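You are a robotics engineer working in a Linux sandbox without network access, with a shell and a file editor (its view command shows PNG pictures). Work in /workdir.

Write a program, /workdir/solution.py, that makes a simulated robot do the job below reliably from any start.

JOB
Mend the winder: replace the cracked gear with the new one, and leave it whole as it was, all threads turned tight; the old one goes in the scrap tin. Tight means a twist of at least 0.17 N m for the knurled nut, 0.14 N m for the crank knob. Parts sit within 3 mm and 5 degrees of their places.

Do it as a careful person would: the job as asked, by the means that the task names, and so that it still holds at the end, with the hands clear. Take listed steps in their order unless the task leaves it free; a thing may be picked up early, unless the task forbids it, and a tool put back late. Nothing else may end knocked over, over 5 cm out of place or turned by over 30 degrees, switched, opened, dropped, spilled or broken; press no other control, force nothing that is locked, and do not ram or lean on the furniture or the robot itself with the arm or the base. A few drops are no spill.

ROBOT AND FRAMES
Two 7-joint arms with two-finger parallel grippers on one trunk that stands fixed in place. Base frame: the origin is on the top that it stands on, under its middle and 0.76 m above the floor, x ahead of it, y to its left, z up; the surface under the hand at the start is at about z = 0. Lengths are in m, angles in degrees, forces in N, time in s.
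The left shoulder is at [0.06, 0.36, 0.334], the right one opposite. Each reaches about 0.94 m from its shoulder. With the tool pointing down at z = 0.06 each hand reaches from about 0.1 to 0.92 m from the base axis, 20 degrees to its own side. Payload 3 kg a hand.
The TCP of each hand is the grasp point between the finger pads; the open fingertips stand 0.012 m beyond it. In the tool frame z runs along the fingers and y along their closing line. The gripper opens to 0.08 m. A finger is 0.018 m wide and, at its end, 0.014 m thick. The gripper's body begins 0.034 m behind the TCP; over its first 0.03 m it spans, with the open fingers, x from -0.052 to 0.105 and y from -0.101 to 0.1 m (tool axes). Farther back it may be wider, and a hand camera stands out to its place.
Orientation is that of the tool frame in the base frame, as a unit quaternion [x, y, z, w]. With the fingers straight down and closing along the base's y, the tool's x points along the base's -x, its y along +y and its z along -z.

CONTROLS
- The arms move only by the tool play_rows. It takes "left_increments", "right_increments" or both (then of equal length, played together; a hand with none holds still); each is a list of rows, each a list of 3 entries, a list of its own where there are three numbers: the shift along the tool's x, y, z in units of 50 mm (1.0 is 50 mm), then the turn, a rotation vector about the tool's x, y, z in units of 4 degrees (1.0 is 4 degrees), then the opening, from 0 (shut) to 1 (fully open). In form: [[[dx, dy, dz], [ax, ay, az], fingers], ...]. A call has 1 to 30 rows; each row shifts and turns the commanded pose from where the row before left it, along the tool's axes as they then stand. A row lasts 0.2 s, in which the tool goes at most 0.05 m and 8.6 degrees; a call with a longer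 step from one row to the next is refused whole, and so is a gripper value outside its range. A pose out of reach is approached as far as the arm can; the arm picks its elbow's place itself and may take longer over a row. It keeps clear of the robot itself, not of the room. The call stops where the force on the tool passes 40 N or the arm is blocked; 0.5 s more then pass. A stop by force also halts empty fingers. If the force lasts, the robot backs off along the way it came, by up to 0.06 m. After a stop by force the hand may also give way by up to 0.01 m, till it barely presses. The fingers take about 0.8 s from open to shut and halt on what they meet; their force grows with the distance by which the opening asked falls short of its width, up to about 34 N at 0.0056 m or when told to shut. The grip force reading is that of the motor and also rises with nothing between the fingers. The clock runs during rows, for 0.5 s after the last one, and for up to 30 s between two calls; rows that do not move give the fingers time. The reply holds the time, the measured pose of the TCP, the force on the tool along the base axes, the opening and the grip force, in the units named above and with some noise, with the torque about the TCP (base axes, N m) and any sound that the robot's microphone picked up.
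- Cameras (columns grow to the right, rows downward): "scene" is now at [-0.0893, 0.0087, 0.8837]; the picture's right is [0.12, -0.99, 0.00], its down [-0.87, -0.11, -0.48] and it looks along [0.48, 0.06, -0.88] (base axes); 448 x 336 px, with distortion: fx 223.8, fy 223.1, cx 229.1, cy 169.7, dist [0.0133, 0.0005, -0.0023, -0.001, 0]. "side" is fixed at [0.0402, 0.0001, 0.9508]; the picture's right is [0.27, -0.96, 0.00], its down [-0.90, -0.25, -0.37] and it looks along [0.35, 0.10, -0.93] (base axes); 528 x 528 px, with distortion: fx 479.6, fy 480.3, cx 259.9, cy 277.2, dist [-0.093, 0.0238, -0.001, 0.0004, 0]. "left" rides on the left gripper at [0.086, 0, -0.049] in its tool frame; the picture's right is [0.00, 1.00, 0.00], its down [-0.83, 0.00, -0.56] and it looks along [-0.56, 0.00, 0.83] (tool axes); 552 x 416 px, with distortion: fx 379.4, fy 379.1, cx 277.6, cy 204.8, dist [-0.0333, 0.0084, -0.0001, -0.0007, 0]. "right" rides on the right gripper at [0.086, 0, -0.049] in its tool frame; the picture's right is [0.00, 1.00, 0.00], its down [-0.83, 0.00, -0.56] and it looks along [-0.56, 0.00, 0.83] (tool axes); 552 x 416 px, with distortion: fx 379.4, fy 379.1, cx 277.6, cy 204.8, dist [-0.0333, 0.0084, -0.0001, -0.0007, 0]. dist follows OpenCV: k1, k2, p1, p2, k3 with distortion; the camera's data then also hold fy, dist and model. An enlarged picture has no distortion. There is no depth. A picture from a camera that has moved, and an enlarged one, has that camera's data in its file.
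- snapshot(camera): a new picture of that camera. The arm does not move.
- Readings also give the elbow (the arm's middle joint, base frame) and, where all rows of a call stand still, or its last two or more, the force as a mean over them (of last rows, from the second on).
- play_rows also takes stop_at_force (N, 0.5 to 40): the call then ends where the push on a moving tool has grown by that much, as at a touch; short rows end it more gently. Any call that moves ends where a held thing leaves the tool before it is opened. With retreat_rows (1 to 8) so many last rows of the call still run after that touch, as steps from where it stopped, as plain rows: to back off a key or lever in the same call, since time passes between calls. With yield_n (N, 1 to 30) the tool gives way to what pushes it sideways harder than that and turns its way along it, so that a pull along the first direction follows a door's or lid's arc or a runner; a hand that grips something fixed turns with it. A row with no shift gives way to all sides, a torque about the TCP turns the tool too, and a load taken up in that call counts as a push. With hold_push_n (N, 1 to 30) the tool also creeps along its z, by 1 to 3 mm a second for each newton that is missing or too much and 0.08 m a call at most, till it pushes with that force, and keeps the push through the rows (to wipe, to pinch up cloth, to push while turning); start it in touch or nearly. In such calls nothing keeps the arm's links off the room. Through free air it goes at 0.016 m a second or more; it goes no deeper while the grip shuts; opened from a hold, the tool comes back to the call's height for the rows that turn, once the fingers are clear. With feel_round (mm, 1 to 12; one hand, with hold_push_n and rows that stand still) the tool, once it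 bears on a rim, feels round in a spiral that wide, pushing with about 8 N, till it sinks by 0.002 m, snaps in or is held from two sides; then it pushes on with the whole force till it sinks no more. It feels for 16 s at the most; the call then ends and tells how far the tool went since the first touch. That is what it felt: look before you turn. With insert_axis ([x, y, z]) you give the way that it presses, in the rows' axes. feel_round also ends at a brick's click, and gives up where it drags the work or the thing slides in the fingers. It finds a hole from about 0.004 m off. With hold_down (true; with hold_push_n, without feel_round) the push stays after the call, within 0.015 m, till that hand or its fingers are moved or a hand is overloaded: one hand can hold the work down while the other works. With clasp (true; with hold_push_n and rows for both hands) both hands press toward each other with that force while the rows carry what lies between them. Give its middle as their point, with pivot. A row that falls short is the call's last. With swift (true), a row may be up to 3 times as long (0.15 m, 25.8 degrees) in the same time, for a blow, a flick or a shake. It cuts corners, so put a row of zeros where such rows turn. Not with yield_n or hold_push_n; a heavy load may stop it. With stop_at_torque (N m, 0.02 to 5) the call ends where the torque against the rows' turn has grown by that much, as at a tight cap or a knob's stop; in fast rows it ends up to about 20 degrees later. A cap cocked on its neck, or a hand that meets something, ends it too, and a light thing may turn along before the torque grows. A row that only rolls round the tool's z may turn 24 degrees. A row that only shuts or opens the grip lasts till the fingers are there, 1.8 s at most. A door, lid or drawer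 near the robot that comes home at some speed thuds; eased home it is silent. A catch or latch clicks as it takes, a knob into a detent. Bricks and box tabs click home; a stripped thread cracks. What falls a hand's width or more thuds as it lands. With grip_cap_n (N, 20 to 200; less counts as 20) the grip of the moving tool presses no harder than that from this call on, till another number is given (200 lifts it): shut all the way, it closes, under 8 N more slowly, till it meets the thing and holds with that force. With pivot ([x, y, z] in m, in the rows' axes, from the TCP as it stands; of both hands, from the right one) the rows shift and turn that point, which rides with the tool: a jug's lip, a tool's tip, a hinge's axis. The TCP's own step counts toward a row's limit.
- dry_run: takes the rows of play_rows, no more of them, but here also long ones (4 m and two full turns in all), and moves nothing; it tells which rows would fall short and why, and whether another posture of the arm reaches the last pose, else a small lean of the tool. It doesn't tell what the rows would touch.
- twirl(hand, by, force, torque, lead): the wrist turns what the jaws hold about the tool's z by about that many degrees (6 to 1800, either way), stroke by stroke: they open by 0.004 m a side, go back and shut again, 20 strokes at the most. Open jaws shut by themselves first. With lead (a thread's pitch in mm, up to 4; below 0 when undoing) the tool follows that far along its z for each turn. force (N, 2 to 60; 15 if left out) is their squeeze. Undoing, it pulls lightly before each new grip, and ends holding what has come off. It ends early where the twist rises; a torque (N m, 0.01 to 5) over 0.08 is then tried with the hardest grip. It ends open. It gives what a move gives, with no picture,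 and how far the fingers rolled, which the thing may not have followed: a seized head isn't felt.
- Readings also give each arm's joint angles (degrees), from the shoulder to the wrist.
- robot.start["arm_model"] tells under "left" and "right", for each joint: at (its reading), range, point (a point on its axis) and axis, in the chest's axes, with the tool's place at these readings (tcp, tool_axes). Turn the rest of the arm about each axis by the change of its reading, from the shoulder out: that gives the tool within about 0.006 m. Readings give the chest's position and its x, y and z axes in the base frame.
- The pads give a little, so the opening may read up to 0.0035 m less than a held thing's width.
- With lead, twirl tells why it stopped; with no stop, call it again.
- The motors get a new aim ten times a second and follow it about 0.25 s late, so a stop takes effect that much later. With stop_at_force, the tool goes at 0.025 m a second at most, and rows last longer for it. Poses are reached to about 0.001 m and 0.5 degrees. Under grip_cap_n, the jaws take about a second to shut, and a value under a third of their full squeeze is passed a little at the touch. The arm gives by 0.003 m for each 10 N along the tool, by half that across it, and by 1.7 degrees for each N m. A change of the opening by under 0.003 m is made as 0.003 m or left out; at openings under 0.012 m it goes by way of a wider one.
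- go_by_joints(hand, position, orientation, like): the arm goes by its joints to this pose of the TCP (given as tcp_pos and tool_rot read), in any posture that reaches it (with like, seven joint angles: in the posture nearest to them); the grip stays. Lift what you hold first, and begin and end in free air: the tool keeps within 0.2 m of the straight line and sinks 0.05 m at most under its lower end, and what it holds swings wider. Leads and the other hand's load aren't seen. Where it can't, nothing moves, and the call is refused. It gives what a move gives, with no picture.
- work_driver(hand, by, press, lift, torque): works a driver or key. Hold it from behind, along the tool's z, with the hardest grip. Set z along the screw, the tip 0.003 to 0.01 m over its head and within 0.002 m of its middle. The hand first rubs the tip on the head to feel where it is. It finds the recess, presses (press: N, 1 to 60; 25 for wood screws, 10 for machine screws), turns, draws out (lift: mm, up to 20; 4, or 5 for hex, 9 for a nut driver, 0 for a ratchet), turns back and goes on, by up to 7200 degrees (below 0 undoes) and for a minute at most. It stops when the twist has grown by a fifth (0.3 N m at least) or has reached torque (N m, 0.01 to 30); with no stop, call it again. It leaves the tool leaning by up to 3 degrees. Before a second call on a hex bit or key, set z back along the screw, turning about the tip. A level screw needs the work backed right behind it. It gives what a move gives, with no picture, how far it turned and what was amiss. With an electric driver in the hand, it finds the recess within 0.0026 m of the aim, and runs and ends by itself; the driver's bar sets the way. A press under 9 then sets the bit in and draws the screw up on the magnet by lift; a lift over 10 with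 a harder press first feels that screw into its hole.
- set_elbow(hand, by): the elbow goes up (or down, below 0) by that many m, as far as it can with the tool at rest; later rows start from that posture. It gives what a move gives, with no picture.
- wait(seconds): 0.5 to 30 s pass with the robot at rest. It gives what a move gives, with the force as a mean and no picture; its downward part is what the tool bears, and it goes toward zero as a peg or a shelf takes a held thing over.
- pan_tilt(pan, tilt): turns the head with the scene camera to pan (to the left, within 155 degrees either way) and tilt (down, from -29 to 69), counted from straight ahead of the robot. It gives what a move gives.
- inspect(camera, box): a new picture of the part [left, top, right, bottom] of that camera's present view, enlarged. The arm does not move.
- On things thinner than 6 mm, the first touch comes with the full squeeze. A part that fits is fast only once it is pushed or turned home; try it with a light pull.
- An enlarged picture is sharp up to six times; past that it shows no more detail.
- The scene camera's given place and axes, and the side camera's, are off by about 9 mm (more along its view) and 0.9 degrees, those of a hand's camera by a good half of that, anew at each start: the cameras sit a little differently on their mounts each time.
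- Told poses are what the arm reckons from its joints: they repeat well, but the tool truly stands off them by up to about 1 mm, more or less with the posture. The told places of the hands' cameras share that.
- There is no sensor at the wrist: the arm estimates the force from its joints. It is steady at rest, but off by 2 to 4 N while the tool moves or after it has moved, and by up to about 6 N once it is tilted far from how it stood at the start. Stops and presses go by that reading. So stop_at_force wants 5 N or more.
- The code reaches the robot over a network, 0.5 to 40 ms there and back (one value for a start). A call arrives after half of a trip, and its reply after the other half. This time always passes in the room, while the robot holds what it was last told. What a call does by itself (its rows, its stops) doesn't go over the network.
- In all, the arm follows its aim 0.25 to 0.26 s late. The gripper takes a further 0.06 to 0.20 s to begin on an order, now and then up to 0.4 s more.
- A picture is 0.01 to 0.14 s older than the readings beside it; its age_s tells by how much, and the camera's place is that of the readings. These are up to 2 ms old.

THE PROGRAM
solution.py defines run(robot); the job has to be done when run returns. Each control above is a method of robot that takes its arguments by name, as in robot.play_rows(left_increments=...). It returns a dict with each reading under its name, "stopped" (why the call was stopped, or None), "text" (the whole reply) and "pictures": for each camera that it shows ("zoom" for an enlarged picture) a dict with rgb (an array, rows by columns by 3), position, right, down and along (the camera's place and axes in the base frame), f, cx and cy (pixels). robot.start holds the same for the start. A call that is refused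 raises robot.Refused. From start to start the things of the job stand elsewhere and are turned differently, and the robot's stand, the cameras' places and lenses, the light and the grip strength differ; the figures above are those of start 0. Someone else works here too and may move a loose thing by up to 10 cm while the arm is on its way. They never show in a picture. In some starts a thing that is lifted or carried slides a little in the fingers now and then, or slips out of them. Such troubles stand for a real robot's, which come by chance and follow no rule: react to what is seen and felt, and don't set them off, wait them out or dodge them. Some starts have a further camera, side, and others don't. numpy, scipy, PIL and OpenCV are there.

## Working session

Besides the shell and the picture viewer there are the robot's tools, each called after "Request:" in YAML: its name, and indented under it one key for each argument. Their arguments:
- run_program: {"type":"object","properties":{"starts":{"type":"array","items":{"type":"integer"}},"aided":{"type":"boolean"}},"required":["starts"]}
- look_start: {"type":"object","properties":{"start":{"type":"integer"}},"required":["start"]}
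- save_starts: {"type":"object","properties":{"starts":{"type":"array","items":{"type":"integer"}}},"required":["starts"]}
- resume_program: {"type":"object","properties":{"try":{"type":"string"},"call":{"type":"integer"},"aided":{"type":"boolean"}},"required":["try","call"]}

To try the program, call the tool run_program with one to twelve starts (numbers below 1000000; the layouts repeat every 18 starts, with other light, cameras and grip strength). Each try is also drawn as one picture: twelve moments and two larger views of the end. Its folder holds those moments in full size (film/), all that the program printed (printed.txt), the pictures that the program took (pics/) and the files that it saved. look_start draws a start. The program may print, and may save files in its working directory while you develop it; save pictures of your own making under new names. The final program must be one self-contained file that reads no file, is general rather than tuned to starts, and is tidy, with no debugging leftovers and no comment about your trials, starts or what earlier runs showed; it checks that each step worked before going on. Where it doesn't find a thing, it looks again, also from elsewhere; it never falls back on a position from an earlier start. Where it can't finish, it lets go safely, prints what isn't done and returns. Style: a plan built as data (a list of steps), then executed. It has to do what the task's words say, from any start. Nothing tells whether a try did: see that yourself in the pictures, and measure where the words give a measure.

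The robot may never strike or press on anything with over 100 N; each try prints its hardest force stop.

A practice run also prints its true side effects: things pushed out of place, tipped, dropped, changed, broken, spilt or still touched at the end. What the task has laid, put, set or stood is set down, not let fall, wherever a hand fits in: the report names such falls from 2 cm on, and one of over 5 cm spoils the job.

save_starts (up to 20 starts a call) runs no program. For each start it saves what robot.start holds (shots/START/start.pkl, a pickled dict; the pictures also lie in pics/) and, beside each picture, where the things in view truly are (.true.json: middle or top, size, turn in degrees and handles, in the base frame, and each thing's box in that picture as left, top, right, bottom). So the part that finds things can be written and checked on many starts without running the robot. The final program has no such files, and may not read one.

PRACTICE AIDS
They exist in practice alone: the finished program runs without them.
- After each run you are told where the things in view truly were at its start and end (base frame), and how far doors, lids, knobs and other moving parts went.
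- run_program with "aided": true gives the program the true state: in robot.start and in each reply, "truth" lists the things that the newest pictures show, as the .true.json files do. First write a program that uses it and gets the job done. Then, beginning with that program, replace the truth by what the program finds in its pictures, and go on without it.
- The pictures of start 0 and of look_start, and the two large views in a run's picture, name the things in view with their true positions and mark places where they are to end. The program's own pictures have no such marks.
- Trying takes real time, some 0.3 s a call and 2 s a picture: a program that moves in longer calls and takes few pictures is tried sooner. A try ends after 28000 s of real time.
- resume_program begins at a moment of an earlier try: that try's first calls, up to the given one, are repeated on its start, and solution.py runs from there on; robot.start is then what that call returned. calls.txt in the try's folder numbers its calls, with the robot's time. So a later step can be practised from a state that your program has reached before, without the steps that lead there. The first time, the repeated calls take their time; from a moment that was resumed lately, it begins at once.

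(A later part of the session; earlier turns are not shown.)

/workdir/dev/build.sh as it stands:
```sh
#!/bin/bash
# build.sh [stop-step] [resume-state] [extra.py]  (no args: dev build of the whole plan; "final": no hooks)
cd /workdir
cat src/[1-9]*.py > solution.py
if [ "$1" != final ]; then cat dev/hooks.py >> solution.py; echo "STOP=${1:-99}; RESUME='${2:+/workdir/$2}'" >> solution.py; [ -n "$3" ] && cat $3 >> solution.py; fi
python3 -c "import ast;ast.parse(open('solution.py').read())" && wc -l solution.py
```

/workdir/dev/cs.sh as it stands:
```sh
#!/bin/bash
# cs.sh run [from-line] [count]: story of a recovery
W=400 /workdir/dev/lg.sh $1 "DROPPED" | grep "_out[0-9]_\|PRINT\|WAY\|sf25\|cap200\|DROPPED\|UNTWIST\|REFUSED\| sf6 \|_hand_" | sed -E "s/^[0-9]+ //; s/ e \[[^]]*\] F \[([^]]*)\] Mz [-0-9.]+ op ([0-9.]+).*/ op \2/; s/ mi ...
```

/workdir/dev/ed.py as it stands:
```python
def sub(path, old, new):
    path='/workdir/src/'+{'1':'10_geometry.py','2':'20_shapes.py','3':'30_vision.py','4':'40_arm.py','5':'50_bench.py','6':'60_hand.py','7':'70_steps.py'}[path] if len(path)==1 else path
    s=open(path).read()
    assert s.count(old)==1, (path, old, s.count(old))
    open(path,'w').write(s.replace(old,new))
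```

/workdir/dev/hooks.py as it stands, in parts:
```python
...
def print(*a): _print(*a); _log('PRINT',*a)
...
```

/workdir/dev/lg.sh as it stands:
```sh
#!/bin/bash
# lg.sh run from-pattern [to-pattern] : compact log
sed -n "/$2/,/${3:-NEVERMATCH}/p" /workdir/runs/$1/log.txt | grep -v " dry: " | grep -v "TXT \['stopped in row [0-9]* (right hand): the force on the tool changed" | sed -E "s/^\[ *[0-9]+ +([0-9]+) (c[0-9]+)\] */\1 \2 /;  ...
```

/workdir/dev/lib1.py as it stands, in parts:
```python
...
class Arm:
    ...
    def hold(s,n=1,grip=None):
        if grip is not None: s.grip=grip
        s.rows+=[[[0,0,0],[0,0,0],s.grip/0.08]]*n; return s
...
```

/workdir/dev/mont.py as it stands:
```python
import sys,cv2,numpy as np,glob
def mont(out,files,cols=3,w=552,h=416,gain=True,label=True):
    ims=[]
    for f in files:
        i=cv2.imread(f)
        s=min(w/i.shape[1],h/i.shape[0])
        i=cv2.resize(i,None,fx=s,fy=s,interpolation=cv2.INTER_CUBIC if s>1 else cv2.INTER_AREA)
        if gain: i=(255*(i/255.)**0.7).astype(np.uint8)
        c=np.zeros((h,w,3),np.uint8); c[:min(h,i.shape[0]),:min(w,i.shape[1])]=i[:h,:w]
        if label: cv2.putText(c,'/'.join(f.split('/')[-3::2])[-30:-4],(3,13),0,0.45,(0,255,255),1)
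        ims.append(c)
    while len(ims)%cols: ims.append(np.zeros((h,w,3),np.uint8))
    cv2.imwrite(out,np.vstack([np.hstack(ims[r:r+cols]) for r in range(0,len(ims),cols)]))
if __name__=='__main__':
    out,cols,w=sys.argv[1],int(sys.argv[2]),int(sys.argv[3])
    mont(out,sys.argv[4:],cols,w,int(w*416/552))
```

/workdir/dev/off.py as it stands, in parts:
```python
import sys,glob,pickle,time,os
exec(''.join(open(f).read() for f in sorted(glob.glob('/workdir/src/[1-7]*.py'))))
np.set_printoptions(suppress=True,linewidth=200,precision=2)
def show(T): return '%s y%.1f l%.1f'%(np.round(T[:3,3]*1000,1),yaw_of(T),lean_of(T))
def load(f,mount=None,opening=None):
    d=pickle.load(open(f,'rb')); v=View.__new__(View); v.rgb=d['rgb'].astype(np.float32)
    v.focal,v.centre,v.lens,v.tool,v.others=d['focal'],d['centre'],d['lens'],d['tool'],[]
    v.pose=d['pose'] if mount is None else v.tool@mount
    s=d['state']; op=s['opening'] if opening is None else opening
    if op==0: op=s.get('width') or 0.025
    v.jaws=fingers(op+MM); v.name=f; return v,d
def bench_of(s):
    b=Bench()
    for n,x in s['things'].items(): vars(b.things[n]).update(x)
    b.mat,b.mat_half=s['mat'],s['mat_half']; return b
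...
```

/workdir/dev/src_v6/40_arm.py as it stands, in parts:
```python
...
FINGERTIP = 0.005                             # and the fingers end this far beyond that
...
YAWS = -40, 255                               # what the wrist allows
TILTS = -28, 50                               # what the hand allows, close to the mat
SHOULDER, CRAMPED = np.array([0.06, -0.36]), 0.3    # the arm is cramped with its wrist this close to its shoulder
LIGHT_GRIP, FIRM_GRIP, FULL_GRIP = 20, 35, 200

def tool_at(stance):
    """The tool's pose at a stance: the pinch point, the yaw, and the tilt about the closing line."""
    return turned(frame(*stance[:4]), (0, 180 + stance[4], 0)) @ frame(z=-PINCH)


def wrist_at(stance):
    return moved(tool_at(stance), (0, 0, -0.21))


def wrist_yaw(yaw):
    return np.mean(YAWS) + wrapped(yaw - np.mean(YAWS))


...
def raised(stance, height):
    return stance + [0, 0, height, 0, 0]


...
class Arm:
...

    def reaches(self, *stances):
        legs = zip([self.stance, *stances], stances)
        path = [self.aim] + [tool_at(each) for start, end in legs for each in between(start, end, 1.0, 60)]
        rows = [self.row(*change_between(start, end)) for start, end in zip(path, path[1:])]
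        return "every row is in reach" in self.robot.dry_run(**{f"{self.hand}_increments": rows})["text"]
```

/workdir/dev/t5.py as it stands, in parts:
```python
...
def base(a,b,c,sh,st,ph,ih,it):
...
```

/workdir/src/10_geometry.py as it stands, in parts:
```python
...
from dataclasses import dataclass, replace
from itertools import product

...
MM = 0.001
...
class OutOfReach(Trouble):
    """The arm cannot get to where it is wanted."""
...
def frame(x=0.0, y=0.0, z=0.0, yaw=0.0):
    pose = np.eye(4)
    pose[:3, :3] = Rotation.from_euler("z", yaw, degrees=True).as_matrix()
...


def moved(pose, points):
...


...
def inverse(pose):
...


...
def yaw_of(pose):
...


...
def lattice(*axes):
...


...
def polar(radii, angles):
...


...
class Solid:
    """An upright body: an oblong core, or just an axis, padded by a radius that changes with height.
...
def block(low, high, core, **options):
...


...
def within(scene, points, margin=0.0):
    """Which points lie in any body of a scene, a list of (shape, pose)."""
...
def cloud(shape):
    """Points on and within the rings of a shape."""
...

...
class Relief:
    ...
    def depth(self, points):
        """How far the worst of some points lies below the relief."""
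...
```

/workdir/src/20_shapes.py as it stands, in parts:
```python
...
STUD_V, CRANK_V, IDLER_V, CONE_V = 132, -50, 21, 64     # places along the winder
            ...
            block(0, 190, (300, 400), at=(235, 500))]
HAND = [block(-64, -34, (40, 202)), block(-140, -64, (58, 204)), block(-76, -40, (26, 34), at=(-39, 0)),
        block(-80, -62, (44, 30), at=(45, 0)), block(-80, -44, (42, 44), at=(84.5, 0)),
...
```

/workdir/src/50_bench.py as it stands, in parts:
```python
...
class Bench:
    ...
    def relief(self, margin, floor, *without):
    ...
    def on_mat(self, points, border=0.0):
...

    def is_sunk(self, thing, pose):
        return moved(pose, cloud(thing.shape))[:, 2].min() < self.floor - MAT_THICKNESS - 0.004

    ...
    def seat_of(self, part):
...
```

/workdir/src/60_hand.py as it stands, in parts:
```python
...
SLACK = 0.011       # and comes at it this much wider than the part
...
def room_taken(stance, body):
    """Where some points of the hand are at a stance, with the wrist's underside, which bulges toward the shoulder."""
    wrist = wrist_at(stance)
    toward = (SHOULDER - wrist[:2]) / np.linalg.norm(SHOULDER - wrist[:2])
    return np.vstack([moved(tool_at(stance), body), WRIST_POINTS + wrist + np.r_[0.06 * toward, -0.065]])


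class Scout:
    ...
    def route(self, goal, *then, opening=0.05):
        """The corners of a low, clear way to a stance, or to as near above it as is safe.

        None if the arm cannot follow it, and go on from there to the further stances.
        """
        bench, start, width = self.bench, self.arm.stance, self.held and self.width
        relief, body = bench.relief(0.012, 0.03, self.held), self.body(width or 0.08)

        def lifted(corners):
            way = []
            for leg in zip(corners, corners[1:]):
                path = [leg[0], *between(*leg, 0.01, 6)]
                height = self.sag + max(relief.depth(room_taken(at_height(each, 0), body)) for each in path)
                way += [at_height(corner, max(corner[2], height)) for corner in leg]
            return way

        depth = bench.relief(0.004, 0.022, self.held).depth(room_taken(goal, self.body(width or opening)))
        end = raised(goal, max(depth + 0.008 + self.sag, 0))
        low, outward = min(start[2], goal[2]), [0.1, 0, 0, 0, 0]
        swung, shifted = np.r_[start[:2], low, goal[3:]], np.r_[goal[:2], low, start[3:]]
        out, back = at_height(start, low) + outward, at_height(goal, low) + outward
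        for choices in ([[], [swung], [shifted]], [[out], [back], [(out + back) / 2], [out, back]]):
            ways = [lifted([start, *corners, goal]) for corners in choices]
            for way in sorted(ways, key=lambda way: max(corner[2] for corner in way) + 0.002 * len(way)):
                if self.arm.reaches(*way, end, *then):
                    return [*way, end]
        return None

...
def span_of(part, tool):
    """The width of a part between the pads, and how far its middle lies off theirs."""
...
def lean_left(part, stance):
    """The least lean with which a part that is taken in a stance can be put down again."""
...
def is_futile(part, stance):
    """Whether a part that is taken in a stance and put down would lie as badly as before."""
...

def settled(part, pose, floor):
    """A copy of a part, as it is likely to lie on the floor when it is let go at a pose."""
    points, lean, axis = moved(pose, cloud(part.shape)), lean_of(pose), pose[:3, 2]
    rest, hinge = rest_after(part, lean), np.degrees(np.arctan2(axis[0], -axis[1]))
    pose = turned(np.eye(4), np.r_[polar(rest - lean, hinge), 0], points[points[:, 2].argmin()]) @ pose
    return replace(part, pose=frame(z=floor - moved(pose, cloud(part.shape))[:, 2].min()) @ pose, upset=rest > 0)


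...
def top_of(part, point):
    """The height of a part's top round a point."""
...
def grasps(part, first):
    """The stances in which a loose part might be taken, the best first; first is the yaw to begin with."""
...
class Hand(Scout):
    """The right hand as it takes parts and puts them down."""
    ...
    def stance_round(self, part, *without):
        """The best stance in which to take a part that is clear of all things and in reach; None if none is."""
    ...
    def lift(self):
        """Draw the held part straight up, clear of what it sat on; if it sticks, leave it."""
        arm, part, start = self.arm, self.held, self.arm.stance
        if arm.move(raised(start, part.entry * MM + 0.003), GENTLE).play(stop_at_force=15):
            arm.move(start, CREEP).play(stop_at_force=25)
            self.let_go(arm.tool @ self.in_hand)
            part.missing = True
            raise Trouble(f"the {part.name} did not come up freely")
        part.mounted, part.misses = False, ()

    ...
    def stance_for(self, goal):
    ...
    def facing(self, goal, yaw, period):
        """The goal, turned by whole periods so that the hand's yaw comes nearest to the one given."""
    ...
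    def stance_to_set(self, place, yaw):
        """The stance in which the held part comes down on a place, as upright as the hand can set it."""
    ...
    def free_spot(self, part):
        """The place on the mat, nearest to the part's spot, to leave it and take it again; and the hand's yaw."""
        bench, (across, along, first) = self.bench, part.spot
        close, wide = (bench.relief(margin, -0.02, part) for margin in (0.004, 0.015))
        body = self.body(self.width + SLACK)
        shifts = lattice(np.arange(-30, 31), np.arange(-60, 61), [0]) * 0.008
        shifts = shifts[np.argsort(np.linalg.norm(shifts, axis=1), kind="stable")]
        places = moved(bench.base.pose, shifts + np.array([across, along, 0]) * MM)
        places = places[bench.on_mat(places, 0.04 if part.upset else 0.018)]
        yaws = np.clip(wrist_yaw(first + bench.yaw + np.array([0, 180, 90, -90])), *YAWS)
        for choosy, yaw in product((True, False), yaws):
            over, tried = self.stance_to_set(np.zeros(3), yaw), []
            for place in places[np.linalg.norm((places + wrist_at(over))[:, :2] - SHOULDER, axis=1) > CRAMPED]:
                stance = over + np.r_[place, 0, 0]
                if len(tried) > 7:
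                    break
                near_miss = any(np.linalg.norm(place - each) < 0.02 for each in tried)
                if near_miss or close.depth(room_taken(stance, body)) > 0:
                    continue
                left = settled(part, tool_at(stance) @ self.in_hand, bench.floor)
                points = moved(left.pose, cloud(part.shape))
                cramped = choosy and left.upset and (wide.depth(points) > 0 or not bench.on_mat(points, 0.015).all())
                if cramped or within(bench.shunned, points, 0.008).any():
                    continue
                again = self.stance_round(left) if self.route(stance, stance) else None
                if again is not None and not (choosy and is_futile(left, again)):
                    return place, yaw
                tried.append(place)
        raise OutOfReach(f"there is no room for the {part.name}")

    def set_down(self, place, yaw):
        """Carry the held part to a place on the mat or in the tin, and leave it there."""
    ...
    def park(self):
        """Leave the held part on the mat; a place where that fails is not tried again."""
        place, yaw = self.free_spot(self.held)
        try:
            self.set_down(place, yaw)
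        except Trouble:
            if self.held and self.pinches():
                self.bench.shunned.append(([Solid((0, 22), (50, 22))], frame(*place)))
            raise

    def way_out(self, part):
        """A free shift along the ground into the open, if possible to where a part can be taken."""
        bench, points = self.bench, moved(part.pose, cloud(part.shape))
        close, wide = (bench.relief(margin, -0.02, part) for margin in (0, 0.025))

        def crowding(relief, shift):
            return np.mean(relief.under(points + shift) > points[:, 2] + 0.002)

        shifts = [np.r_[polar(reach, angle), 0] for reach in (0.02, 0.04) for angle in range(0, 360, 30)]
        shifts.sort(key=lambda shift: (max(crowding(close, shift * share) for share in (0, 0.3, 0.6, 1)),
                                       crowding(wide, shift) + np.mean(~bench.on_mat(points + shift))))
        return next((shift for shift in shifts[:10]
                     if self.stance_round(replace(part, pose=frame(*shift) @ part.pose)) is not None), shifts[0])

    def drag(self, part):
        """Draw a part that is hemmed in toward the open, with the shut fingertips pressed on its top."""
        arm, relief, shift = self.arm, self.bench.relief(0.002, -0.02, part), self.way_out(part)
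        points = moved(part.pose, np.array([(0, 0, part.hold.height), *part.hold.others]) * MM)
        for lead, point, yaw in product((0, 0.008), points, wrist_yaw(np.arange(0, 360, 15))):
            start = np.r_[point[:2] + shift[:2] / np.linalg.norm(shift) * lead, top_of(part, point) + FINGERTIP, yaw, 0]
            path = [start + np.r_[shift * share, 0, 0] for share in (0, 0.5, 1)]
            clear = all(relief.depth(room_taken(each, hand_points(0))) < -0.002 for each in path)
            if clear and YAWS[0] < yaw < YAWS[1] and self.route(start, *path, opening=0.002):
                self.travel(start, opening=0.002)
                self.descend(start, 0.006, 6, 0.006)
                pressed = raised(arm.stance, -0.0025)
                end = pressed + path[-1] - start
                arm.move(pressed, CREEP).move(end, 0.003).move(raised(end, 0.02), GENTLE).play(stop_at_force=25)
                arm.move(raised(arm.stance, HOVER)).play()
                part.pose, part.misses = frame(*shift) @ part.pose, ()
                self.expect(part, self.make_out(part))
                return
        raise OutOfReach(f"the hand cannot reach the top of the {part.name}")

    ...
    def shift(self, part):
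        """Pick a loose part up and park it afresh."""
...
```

```bash
cd /workdir && cat > /tmp/e.py <<'EOF'
exec(open('/workdir/dev/ed.py').read())
sub('4','''SHOULDER, CRAMPED = np.array([0.06, -0.36]), 0.3    # the arm is cramped with its wrist this close to its shoulder
''','''SHOULDER = np.array([0.06, -0.36])
CRAMPED, STRETCHED = 0.3, 0.8                 # how near to the shoulder, and how far from it, the wrist works well
''')
sub('4','''def wrist_yaw(yaw):''','''def from_shoulder(points):
    return np.linalg.norm(points[..., :2] - SHOULDER, axis=-1)


def wrist_yaw(yaw):''')
sub('4','''    def reaches(self, *stances):
''','''    def reaches(self, *stances):
        if any(from_shoulder(wrist_at(stance)) > STRETCHED + 0.03 for stance in stances):
            return False
''')
sub('6','''    toward = (SHOULDER - wrist[:2]) / np.linalg.norm(SHOULDER - wrist[:2])
''','''    toward = (SHOULDER - wrist[:2]) / from_shoulder(wrist)
''')
sub('6','''            for place in places[np.linalg.norm((places + wrist_at(over))[:, :2] - SHOULDER, axis=1) > CRAMPED]:
                stance = over + np.r_[place, 0, 0]
''','''            lying = settled(part, tool_at(over) @ self.in_hand, 0)
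            needed = [over, *grasps(lying, yaw)[:1]] if choosy and lying.upset else [over]
            spans = np.array([from_shoulder(places + wrist_at(stance)) for stance in needed])
            for place in places[((spans > CRAMPED) & (spans < STRETCHED)).all(0)]:
                stance, left = over + np.r_[place, 0, 0], replace(lying, pose=frame(*place) @ lying.pose)
''')
sub('6','''                left = settled(part, tool_at(stance) @ self.in_hand, bench.floor)
''','')
sub('6','''def settled(part, pose, floor):
    """A copy of a part, as it is likely to lie on the floor when it is let go at a pose."""''','''def settled(part, pose):
    """A copy of a part, as it is likely to lie at height 0 when it is let go at a pose."""''')
sub('6','''frame(z=floor - moved(pose''','''frame(z=-moved(pose''')
sub('6','''self.in_hand, 0)''','''self.in_hand)''')
sub('6','''        shifts = [np.r_[polar(reach, angle), 0] for reach in (0.02, 0.04) for angle in range(0, 360, 30)]
        shifts.sort(key=lambda shift: (max(crowding(close, shift * share) for share in (0, 0.3, 0.6, 1)),
                                       crowding(wide, shift) + np.mean(~bench.on_mat(points + shift))))
''','''        def astray(points):
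            return np.mean(~bench.on_mat(points)) + 10 * max(from_shoulder(points).max() - STRETCHED, 0)

        shifts = [np.r_[polar(reach, angle), 0] for reach in (0.02, 0.04) for angle in range(0, 360, 30)]
        shifts.sort(key=lambda shift: (max(crowding(close, shift * share) for share in (0, 0.3, 0.6, 1)),
                                       crowding(wide, shift) + astray(points + shift)))
''')
sub('6','''        for lead, point, yaw in product((0, 0.008), points, wrist_yaw(np.arange(0, 360, 15))):
            start = np.r_[point[:2] + shift[:2] / np.linalg.norm(shift) * lead, top_of(part, point) + FINGERTIP, yaw, 0]
''','''        for tilt, lead, point, yaw in product((0, -20), (0, 0.008), points, wrist_yaw(np.arange(0, 360, 15))):
            over = point[:2] + shift[:2] / np.linalg.norm(shift) * lead
            start = np.r_[over, top_of(part, point) + FINGERTIP, yaw, tilt]
''')
EOF
python3 /tmp/e.py; grep -n "def free_spot" -A34 src/60_hand.py; cat > /tmp/t.py <<'EOF'
exec(open('/workdir/dev/off.py').read())
import re
# the farthest wrist that any play has reached
mx=0
for f in glob.glob('/workdir/runs/03[2-8]*/log.txt'):
    for m in re.finditer(r' at \[([^\]]*)\] e',open(f).read()):
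        s=np.array(m.group(1).split(),float)*[1e-3,1e-3,1e-3,1,1]; d=from_shoulder(wrist_at(s))
        if d>mx and s[1]<0.55 and s[2]<0.33: mx=d; best=s
print(mx,best)
for run,n in (('038_start63','028'),('038_start63','040'),('037_start60','031'),('037_start71','040'),('037_start69','025'),('037_start61','029')):
    v,d=load(glob.glob('/workdir/runs/%s/%s_hand_cone.pkl'%(run,n))[0]); s=d['state']; h=Hand.__new__(Hand); h.bench=b=bench_of(s); h.route=lambda *a,**k:all(from_shoulder(wrist_at(x))<0.8 for x in a)
    p=b.things['cone']; h.held=p; h.in_hand=d['guess']; h.width=s['width']
    t=time.time(); place,yaw=h.free_spot(p); st=h.stance_to_set(place,yaw); L=settled(p,tool_at(st)@h.in_hand); L.pose=frame(z=b.floor)@L.pose; again=h.stance_round(L)
    print(run,'place',moved(inverse(b.base.pose),place)*1e3,'yaw',round(yaw),'set',show(tool_at(st)@h.in_hand),'tip',moved(L.pose,(0,0,.095))*1e3,'again',again[3:],round(lean_left(L,again)),'%.1fs'%(time.time()-t))
EOF
python3 /tmp/t.py
```

```text
507:    def free_spot(self, part):
508-        """The place on the mat, nearest to the part's spot, to leave it and take it again; and the hand's yaw."""
509-        bench, (across, along, first) = self.bench, part.spot
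510-        close, wide = (bench.relief(margin, -0.02, part) for margin in (0.004, 0.015))
511-        body = self.body(self.width + SLACK)
512-        shifts = lattice(np.arange(-30, 31), np.arange(-60, 61), [0]) * 0.008
513-        shifts = shifts[np.argsort(np.linalg.norm(shifts, axis=1), kind="stable")]
514-        places = moved(bench.base.pose, shifts + np.array([across, along, 0]) * MM)
515-        places = places[bench.on_mat(places, 0.04 if part.upset else 0.018)]
516-        yaws = np.clip(wrist_yaw(first + bench.yaw + np.array([0, 180, 90, -90])), *YAWS)
517-        for choosy, yaw in product((True, False), yaws):
518-            over, tried = self.stance_to_set(np.zeros(3), yaw), []
519-            lying = settled(part, tool_at(over) @ self.in_hand)
520-            needed = [over, *grasps(lying, yaw)[:1]] if choosy and lying.upset else [over]
521-            spans = np.array([from_shoulder(places + wrist_at(stance)) for stance in needed])
522-            for place in places[((spans > CRAMPED) & (spans < STRETCHED)).all(0)]:
523-                stance, left = over + np.r_[place, 0, 0], replace(lying, pose=frame(*place) @ lying.pose)
524-                if len(tried) > 7:
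525-                    break
526-                near_miss = any(np.linalg.norm(place - each) < 0.02 for each in tried)
527-                if near_miss or close.depth(room_taken(stance, body)) > 0:
528-                    continue
529-                points = moved(left.pose, cloud(part.shape))
530-                cramped = choosy and left.upset and (wide.depth(points) > 0 or not bench.on_mat(points, 0.015).all())
531-                if cramped or within(bench.shunned, points, 0.008).any():
532-                    continue
533-                again = self.stance_round(left) if self.route(stance, stance) else None
534-                if again is not None and not (choosy and is_futile(left, again)):
535-                    return place, yaw
536-                tried.append(place)
537-        raise OutOfReach(f"there is no room for the {part.name}")
538-
539-    def set_down(self, place, yaw):
540-        """Carry the held part to a place on the mat or in the tin, and leave it there."""
541-        part = self.held
0.8072144389473204 [  0.52   0.31   0.15 210.3    0.7 ]
038_start63 place [ 130. -157.    0.] yaw 200 set [485.7  23.6  50.1] y3.7 l96.2 tip [392.71 -10.37  24.34] again [20.07  0.  ] 57 1.9s
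038_start63 place [ 130. -157.    0.] yaw 200 set [485.7  23.6  44.6] y-149.7 l79.2 tip [381.94 -14.3   24.35] again [230.07  36.  ] 45 2.2s
037_start60 place [ -30. -221.    0.] yaw 20 set [325.3 -41.1  40.6] y33.8 l71.5 tip [433.47  -1.77  23.71] again [19.97 48.  ] 31 5.4s
037_start71 place [-54. 203.   0.] yaw 20 set [302.7 233.2  46.2] y39.8 l85.6 tip [402.72 269.08  23.56] again [199.72 -26.  ] 31 0.6s
037_start69 place [-86. 195.   0.] yaw 20 set [269.1 274.8  41. ] y30.8 l71.8 tip [377.12 314.21  23.99] again [230.05 -12.  ] 47 1.6s
037_start61 place [ -54. -197.    0.] yaw 20 set [250.4 -67.1  25.7] y-159.0 l45.5 tip [191.57 -88.43  93.87] again [19.88  0.  ] 0 0.8s
```

```bash
cd /workdir && head -22 src/10_geometry.py && python3 - <<'EOF'
exec(open('/workdir/dev/ed.py').read())
s=open('/workdir/src/60_hand.py').read()
a=s.index('    def free_spot(self, part):'); b=s.index('    def set_down(self, place, yaw):')
s=s[:a]+'''    def openings(self, yaw, choosy):
        """Places with room for the hand and its part, each with the part as it would lie there.

        If choosy, a part that will not stand yet gets room to fall over, and to be taken in the best way.
        """
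        bench, over, offered = self.bench, self.stance_to_set(np.zeros(3), yaw), []
        lying, body = settled(self.held, tool_at(over) @ self.in_hand), self.body(self.width + SLACK)
        close, wide = (bench.relief(margin, -0.02, lying) for margin in (0.004, 0.015))
        places, choosy = bench.places_for(self.held), choosy and lying.upset
        for stance in [over, *grasps(lying, yaw)[:1]] if choosy else [over]:
            spans = from_shoulder(places + wrist_at(stance))
            places = places[(spans > CRAMPED) & (spans < STRETCHED)]
        for place in places:
            known = any(np.linalg.norm(place - each) < 0.02 for each in offered)
            if known or close.depth(room_taken(over + np.r_[place, 0, 0], body)) > 0:
                continue
            points = moved(lying.pose, cloud(lying.shape)) + place
            tight = choosy and (wide.depth(points) > 0 or not bench.on_mat(points, 0.015).all())
            if not (tight or within([*bench.shunned, (SWEEP, bench.base.pose)], points, 0.008).any()):
                offered.append(place)
                yield place, replace(lying, pose=frame(*place) @ lying.pose)

    def free_spot(self):
        """The place on the mat, nearest to the held part's spot, to leave it and take it again; and the hand's yaw."""
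        yaws = np.clip(wrist_yaw(self.held.spot[2] + self.bench.yaw + np.array([0, 180, 90, -90])), *YAWS)
        for choosy, yaw in product((True, False), yaws):
            for place, left in islice(self.openings(yaw, choosy), 8):
                stance = self.stance_to_set(place, yaw)
                again = self.stance_round(left) if self.route(stance, stance) else None
                if again is not None and not (choosy and is_futile(left, again)):
                    return place, yaw
        raise OutOfReach(f"there is no room for the {self.held.name}")

'''+s[b:]
open('/workdir/src/60_hand.py','w').write(s)
sub('6','self.free_spot(self.held)','self.free_spot()')
sub('1','from itertools import product','from itertools import islice, product')
sub('2','''HAND = [block(''','''SWEEP = [Solid((70, 100), (200, 100), core=(0, 2 * STUD_V))]       # the room that the hand needs over the winder
HAND = [block(''')
sub('5','''    def is_sunk(self''','''    def places_for(self, part):
        """Places all over the mat, those nearest to a part's spot first."""
        shifts = lattice(np.arange(-40, 41), np.arange(-60, 61), [0]) * 0.008
        shifts = shifts[np.argsort(np.linalg.norm(shifts, axis=1), kind="stable")]
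        places = moved(self.base.pose, shifts + np.r_[part.spot[:2], 0] * MM)
        return places[self.on_mat(places, 0.04 if part.upset else 0.018)]

    def is_sunk(self''')
EOF
sed -i 's/h.free_spot(p)/h.free_spot()/' /tmp/t.py dev/r11.py; sed -i '2,9d' /tmp/t.py; python3 /tmp/t.py; python3 dev/r11.py 032_start100 032_start105 2>&1 | cut -c1-220; awk 'length>120' src/*.py
```

```text
"""Mend the wool winder: take it apart, change the cracked gear and build it up again.

The right hand does the work. Every part is found by fitting the edges of its shape to pictures
from the hand's camera, whose mount is first calibrated on the winder itself. Shapes are given in
millimetres; all else is in metres, degrees and newtons.
"""
from contextlib import suppress
from dataclasses import dataclass, replace
from itertools import product

import cv2
import numpy as np
from scipy.optimize import least_squares
from scipy.spatial.transform import Rotation

MM = 0.001
UP = np.array([0.0, 0.0, 1.0])


class Trouble(Exception):
    """A step did not go as it should."""

038_start63 place [106.  91.   0.] yaw 20 set [461.4 271.6  50.2] y-176.3 l96.2 tip [554.32 305.54  24.34] again [ 20.07 -12.  ] 91 4.0s
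038_start63 place [98. 91.  0.] yaw 20 set [453.4 271.6  44.7] y30.3 l79.2 tip [557.09 309.46  24.35] again [ 20.07 -12.  ] 91 12.3s
037_start60 place [122.  43.   0.] yaw 20 set [477.5 222.9  40.6] y33.8 l71.5 tip [585.61 262.15  23.71] again [19.97  0.  ] 79 11.3s
037_start71 place [-86. 251.   0.] yaw 20 set [270.9 281.4  46.2] y39.8 l85.6 tip [370.96 317.23  23.56] again [199.72 -26.  ] 31 0.7s
037_start69 place [-54. 291.   0.] yaw -40 set [301.1 370.8  41. ] y-29.2 l71.8 tip [389.11 296.94  23.99] again [140. -12.] 45 3.4s
037_start61 place [ -54. -197.    0.] yaw 20 set [250.4 -67.1  25.7] y-159.0 l45.5 tip [191.57 -88.43  93.87] again [19.88  0.  ] 0 0.8s
032_start100 cone [ 0. -0.] y20 0.1s; knob [-0.  0.] y0 0.1s; crank [0. 0.] y0 0.1s; right nut [-0.  0.] y0 0.1s; left nut [ 0. -0.] y0 0.1s; plate [0. 0.] y90 0.1s; new gear [90.  0.]; plate [90.  0.]; left nut [  0. -1
032_start105 cone [ 0. -0.] y20 0.1s; knob [0. 0.] y0 0.1s; crank [0. 0.] y0 0.1s; right nut [0. 0.] y0 0.1s; left nut [ 0. -0.] y0 0.1s; plate [-0.  0.] y90 0.1s; new gear [90.  0.]; plate [90.  0.]; left nut [  0. -12.
```

```bash
cd /workdir && python3 - <<'EOF'
exec(open('/workdir/dev/ed.py').read())
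sub('6','''            if not (tight or within([*bench.shunned, (SWEEP, bench.base.pose)], points, 0.008).any()):''','''            if not (tight or within(shunned, points, 0.008).any()):''')
sub('6','''        places, choosy = bench.places_for(self.held), choosy and lying.upset
''','''        places, choosy = bench.places_for(self.held), choosy and lying.upset
        shunned = bench.shunned if lying.upset else [*bench.shunned, (SWEEP, bench.base.pose)]
''')
EOF
python3 /tmp/t.py; dev/build.sh 99 "" dev/x2.py
```

```text
038_start63 place [ 130. -157.    0.] yaw 200 set [485.7  23.6  50.1] y3.7 l96.2 tip [392.71 -10.37  24.34] again [20.07  0.  ] 57 1.9s
038_start63 place [ 130. -157.    0.] yaw 200 set [485.7  23.6  44.6] y-149.7 l79.2 tip [381.94 -14.3   24.35] again [230.07  36.  ] 45 2.2s
037_start60 place [ -30. -221.    0.] yaw 20 set [325.3 -41.1  40.6] y33.8 l71.5 tip [433.47  -1.77  23.71] again [19.97 48.  ] 31 5.4s
037_start71 place [-54. 203.   0.] yaw 20 set [302.7 233.2  46.2] y39.8 l85.6 tip [402.72 269.08  23.56] again [199.72 -26.  ] 31 0.6s
037_start69 place [-86. 195.   0.] yaw 20 set [269.1 274.8  41. ] y30.8 l71.8 tip [377.12 314.21  23.99] again [230.05 -12.  ] 47 1.6s
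037_start61 place [ -54. -197.    0.] yaw 20 set [250.4 -67.1  25.7] y-159.0 l45.5 tip [191.57 -88.43  93.87] again [19.88  0.  ] 0 0.8s
2169 solution.py
```

Request:
run_program:
  starts: [60,63]
  aided: true

```text
start 60: the program ran to its end; ended at 594 s after 318 calls; force stops 0; side effects: none; picture: runs/039_start60/film.png
truly, at the start (base frame, m): large gear middle [0.355, 0.13, 0.047], turned -90.0 degrees; new gear middle [0.295, -0.07, 0.018], turned -90.0 degrees; bridge plate middle [0.355, 0.18, 0.051], turned -90.0 degrees; crank middle [0.355, 0.105, 0.081], turned -90.0 degrees; winding cone middle [0.355, 0.244, 0.105], turned -90.0 degrees; knurled nut middle [0.355, 0.312, 0.062], turned -90.0 degrees; knurled nut middle [0.355, 0.048, 0.062], turned -90.0 degrees; crank knob middle [0.355, 0.13, 0.08], turned -90.0 degrees; cracked gear middle [0.355, 0.201, 0.034], turned -90.0 degrees; scrap tin top [0.445, -0.095, 0.012], turned -90.0 degrees; bottle cap middle [0.659, 0.555, 0.185], turned -78.0 degrees; string loop middle [0.848, -0.018, 0.439]; adapter cord middle [0.829, -0.171, 0.23]; scrap tin middle [0.445, -0.095, 0.019], turned -90.0 degrees; wide cable plug middle [0.777, -0.158, 0.124], turned -90.0 degrees; adapter switch middle [0.821, -0.152, 0.16], slid to -0.0 (shut 0.0, open 0.002)
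truly, at the end (base frame, m): large gear middle [0.355, 0.13, 0.047], turned -90.0 degrees; small gear middle [0.355, 0.244, 0.047], turned -77.0 degrees; new gear middle [0.295, -0.07, 0.018], turned -90.0 degrees; bridge plate middle [0.355, 0.18, 0.051], turned -90.0 degrees; crank middle [0.355, 0.105, 0.081], turned -90.0 degrees; winding cone middle [0.355, 0.244, 0.105], turned 104.0 degrees; knurled nut middle [0.355, 0.312, 0.062], turned -90.0 degrees; knurled nut middle [0.355, 0.048, 0.062], turned -90.0 degrees; crank knob middle [0.355, 0.13, 0.08], turned -90.0 degrees; cracked gear middle [0.355, 0.201, 0.034], turned -93.0 degrees; scrap tin top [0.445, -0.094, 0.012], turned -91.0 degrees; scrap tin middle [0.445, -0.094, 0.019], turned -91.0 degrees; winder base middle [0.355, 0.18, 0.068], turned -90.0 degrees; work board middle [0.375, 0.18, 0.004], turned -90.0 degrees; winder leaflet middle [0.653, 0.147, 0.133], turned -90.0 degrees; bottle cap middle [0.659, 0.555, 0.185], turned -78.0 degrees
truly, parts that move: adapter switch slides from 0 (shut) to 2 (open) mm: -0 at the start, -0 to -0 on the way, -0 at the end
take off cone: dropped on purpose
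take off cone: the fingers did not shut on the cone
put on cone: dropped on purpose
the winder is mended

start 63: the program ran to its end; ended at 720 s after 215 calls; force stops 0; side effects: none; picture: runs/039_start63/film.png
truly, at the start (base frame, m): large gear middle [0.355, 0.13, 0.047], turned -90.0 degrees; new gear middle [0.295, -0.07, 0.018], turned -90.0 degrees; bridge plate middle [0.355, 0.18, 0.051], turned -90.0 degrees; crank middle [0.355, 0.105, 0.081], turned -90.0 degrees; winding cone middle [0.355, 0.244, 0.105], turned -90.0 degrees; knurled nut middle [0.355, 0.312, 0.062], turned -90.0 degrees; knurled nut middle [0.355, 0.048, 0.062], turned -90.0 degrees; crank knob middle [0.355, 0.13, 0.08], turned -90.0 degrees; cracked gear middle [0.355, 0.201, 0.034], turned -90.0 degrees; scrap tin top [0.445, -0.095, 0.012], turned -90.0 degrees; clip jaw middle [0.838, 0.113, 0.346], turned to 1.9 degrees (shut -18.0, open 28.0); winder leaflet middle [0.654, 0.131, 0.133], turned -90.0 degrees; steel clip middle [0.847, 0.123, 0.338], turned -92.0 degrees; wide cable plug middle [0.777, -0.158, 0.124], turned -90.0 degrees; adapter switch middle [0.821, -0.152, 0.16], slid to -0.0 (shut 0.0, open 0.002); aerial cable end middle [0.831, 0.217, 0.363]
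truly, at the end (base frame, m): large gear middle [0.355, 0.13, 0.047], turned -90.0 degrees; small gear middle [0.355, 0.244, 0.047], turned -89.0 degrees; new gear middle [0.295, -0.07, 0.018], turned -90.0 degrees; bridge plate middle [0.355, 0.18, 0.051], turned -90.0 degrees; crank middle [0.355, 0.105, 0.081], turned -90.0 degrees; winding cone middle [0.45, 0.381, 0.038], turned 82.0 degrees; knurled nut middle [0.355, 0.312, 0.062], turned -90.0 degrees; knurled nut middle [0.355, 0.048, 0.062], turned -90.0 degrees; crank knob middle [0.355, 0.13, 0.08], turned -90.0 degrees; cracked gear middle [0.355, 0.201, 0.034], turned -90.0 degrees; scrap tin top [0.445, -0.095, 0.012], turned -90.0 degrees; bottle cap middle [0.659, 0.555, 0.185], turned -78.0 degrees; crumpled tissue middle [0.618, 0.471, 0.008], its own corners [[0.61, 0.495, 0.0], [0.6, 0.459, 0.0], [0.626, 0.451, 0.0], [0.641, 0.487, 0.0]], 56% lying open; water bottle middle [0.659, 0.555, 0.094], turned -78.0 degrees; winder base middle [0.355, 0.18, 0.068], turned -90.0 degrees; work board middle [0.375, 0.18, 0.004], turned -90.0 degrees
truly, parts that move: clip jaw turns from -18 (shut) to 28 (open) degrees: 1.9 at the start, 1.9 to 1.9 on the way, 1.9 at the end; adapter switch slides from 0 (shut) to 2 (open) mm: -0 at the start, -0 to -0 on the way, -0 at the end
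take off cone: dropped on purpose
put on cone: dropped on purpose
put on cone: the hand cannot reach the top of the cone
put on cone: the hand cannot reach the top of the cone
put on cone: the hand cannot reach the top of the cone
put on cone: the hand cannot reach the top of the cone
put on cone: the hand cannot reach the top of the cone
put on cone: the hand cannot reach the top of the cone
put on cone: the hand cannot reach the top of the cone
put on cone: the hand cannot reach the top of the cone
put on cone: the hand cannot reach the top of the cone
not done: put on cone, flip test, withdraw
```

```bash
cd /workdir; dev/cs.sh 039_start63 1 400 | grep -v "_hand_" | sed -n 5,16p | cut -c1-135; awk '/WAY OUT/{n++} n==1' runs/039_start63/log.txt | head -8 | cut -c1-220; python3 dev/mont.py /tmp/a.png 3 500 $(ls runs/039_start63/*_out?_cone.jpg | tail -3)
```

```text
c77 sf6 at [486 295 79 19 0] op 0.0352
c91 cap200 at [485 294 79 19 -0] op 0.0352
c95 DROPPED cone row 13 of 25 at [460 285 216 16 -0]
c95 PRINT put on cone: dropped on purpose
c105 024_out2_cone OK [(107, 0.68)] [466 338 51] y83 l107 U TRUE [0.45, 0.381, 0.038] y82 t107
c108 WAY OUT cone [-0. -40. 0.]
c108 PRINT put on cone: the hand cannot reach the top of the cone
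c112 UNTWIST [47. 47. 18. 64. -14. 71. -146.] -> [43. -10. 8. 124. 1. 65. -10.] [374 29 359 60 -0]
c115 025_out0_cone OK [(107, 0.77)] [466 338 52] y-69 l107 U TRUE [0.45, 0.381, 0.038] y82 t107
c119 WAY OUT cone [-0. -40. 0.]
c119 PRINT put on cone: the hand cannot reach the top of the cone
c123 UNTWIST [53. 57. 19. 54. -32. 57. -134.] -> [43. -9. 8. 124. 2. 65. -10.] [374 30 359 59 -0]
[ 289  151 c108] WAY OUT cone [ -0. -40.   0.] 64.6s
[ 297  151 c108] PRINT put on cone: the hand cannot reach the top of the cone
[ 316  208 c109]   play 13 {'stop_at_force': 15} at [460.7 286.1 230.5 210.2  -0.1] e [ 0.1  0.5 -0.2  0.2 -0.1] F [ 0.3 -0.1 -2.1] Mz -0.09 op 0.0795 0.1 J [  47.   47.   18.   64.  -14.   71. -146.]
[ 319  213 c111]   play 22  at [374.6  29.6 360.   60.   -0.1] e [-0.4 -0.6  0.   0.  -0.1] F [ 1.9  1.6 -1.8] Mz 0.03 op 0.0795 0.2 J [ 43. -10.   8. 124.   1.  65. -10.]
[ 320  214 c112] UNTWIST [  47.   47.   18.   64.  -14.   71. -146.] -> [ 43. -10.   8. 124.   1.  65. -10.] [374.7  29.9 359.9  60.1  -0.1]
[ 329  223 c114]   play 23  at [459.4 378.7 152.2 210.   19.8] e [ 0.1 -0.3 -0.8 -0.  -0.2] F [ 1.  -1.1 -0.3] Mz -0.09 op 0.0795 0.1 J [  53.   61.   18.   56.  -33.   51. -132.]
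[ 334  223 c115] 025_out0_cone OK [(107, 0.77), (107, 0.76), (24, 0.28), (63, 0.26)] [466.7 338.5  52.6] y-69.8 l107.5 mid [459.17 379.27  47.16] U TRUE [0.45, 0.381, 0.038] y82.0 t107 [-0.02, 0.096] 14.3s
[ 345  223 c116]   dry: right hand would fall short: row 2, 3, 4, 5 (row 2: the arm is stretched; short by 0.012 m and 31.0 degrees; no clear posture reaches the last pose from here)
```

View /tmp/a.png

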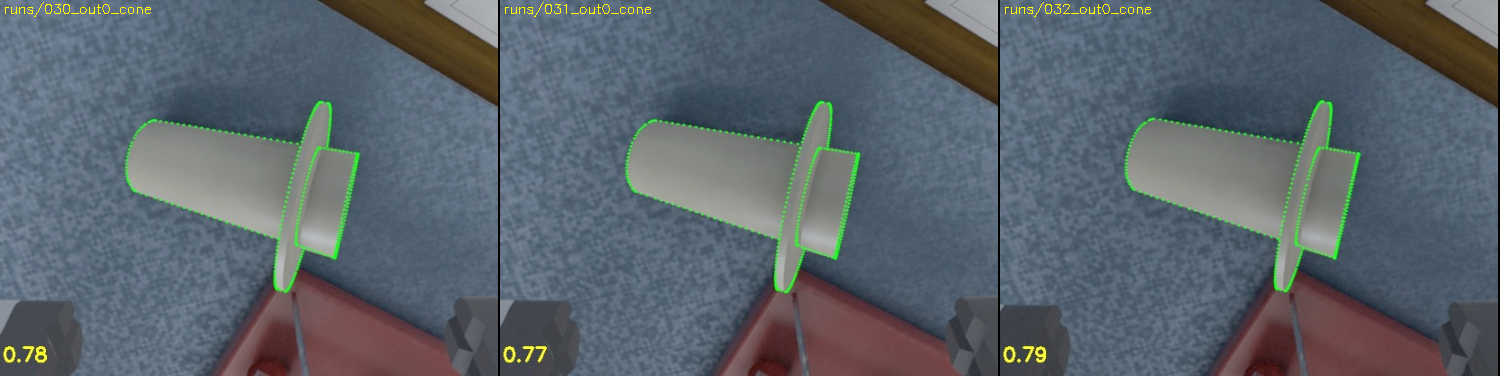

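```bash
cd /workdir && cat > /tmp/t.py <<'EOF'
src=''.join(open(f).read() for f in sorted(__import__('glob').glob('/workdir/src/[1-7]*.py')))
exec(open('/workdir/dev/off.py').read())
def test(tag):
    s=pickle.load(open('/workdir/runs/032_start100/state_05.pkl','rb')); h=Hand.__new__(Hand); h.bench=b=bench_of(s); h.held=None; h.sag=0
    h.arm=type('A',(),dict(reaches=lambda *a:True))(); out=[]
    for n in ('cone','knob','crank','right nut','left nut','plate'):
        p=b.things[n]; st=h.stance_round(p); h.width=span_of(p,tool_at(st))[0]; h.held=p; h.in_hand=inverse(tool_at(st))@p.pose; p.mounted=False
        h.arm.stance=raised(st,p.entry*MM+0.003+0.006*bool(p.thread)); place,yaw=h.free_spot(); st2=h.stance_to_set(place,yaw); w=h.route(st2)
        out.append('%s %.0f(%d)'%(n,(max(c[2] for c in w)-p.hold.height*MM)*1e3-8,len(w))); p.pose=frame(*place,yaw_of(tool_at(st2)@h.in_hand)); h.held=None; h.arm.stance=st2
    b.things['cracked gear'].mounted=False; b.things['cracked gear'].pose=b.things['tin'].pose
    for n in ('new gear','plate','left nut','right nut','crank','knob','cone'):
        p=b.things[n]; st=h.stance_round(p); h.width=span_of(p,tool_at(st))[0]; h.held=p; h.in_hand=inverse(tool_at(st))@p.pose; h.arm.stance=raised(st,p.entry*MM+0.003)
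        goal=h.facing(b.seat_of(p),p.hold.yaw,p.period); w=h.route(h.stance_for(goal))
        out.append('%s %.0f(%d)'%(n,(max(c[2] for c in w)-p.hold.height*MM)*1e3-8,len(w))); p.mounted=True; p.pose=b.seat_of(p); h.held=None
    print(tag,'; '.join(out))
test('now')
exec(src.replace("[[], [swung], [shifted]]","[[], [swung], [shifted], [np.r_[goal[0],start[1],low,start[3:]]], [np.r_[start[0],goal[1],low,start[3:]]],[np.r_[goal[0],start[1],low,goal[3:]]], [np.r_[start[0],goal[1],low,goal[3:]]]]"))
test('L  ')
EOF
python3 /tmp/t.py
```

```text
now cone 138(3); knob 107(3); crank 84(3); right nut 71(3); left nut 130(3); plate 84(3); new gear 84(3); plate 84(3); left nut 109(5); right nut 71(3); crank 84(3); knob 107(3); cone 138(3)
L   cone 73(5); knob 87(5); crank 84(3); right nut 71(3); left nut 90(5); plate 84(3); new gear 73(5); plate 84(3); left nut 90(5); right nut 71(3); crank 84(3); knob 87(5); cone 73(5)
```

```bash
cd /workdir && python3 - <<'EOF'
exec(open('/workdir/dev/ed.py').read())
sub('6','''        swung, shifted = np.r_[start[:2], low, goal[3:]], np.r_[goal[:2], low, start[3:]]
''','''        bends = [[np.r_[x[0], y[1], low, turn[3:]]] for x, y, turn in product((start, goal), repeat=3)
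                 if x is y or self.held][1:-1]
''')
sub('6','''([[], [swung], [shifted]], [[out]''','''([[], *bends], [[out]''')
EOF
sed -i '$d' /tmp/t.py; sed -i '$d' /tmp/t.py; python3 /tmp/t.py; dev/build.sh
```

```text
now cone 73(5); knob 87(5); crank 84(3); right nut 71(3); left nut 90(5); plate 84(3); new gear 73(5); plate 84(3); left nut 90(5); right nut 71(3); crank 84(3); knob 87(5); cone 73(5)
2141 solution.py
```

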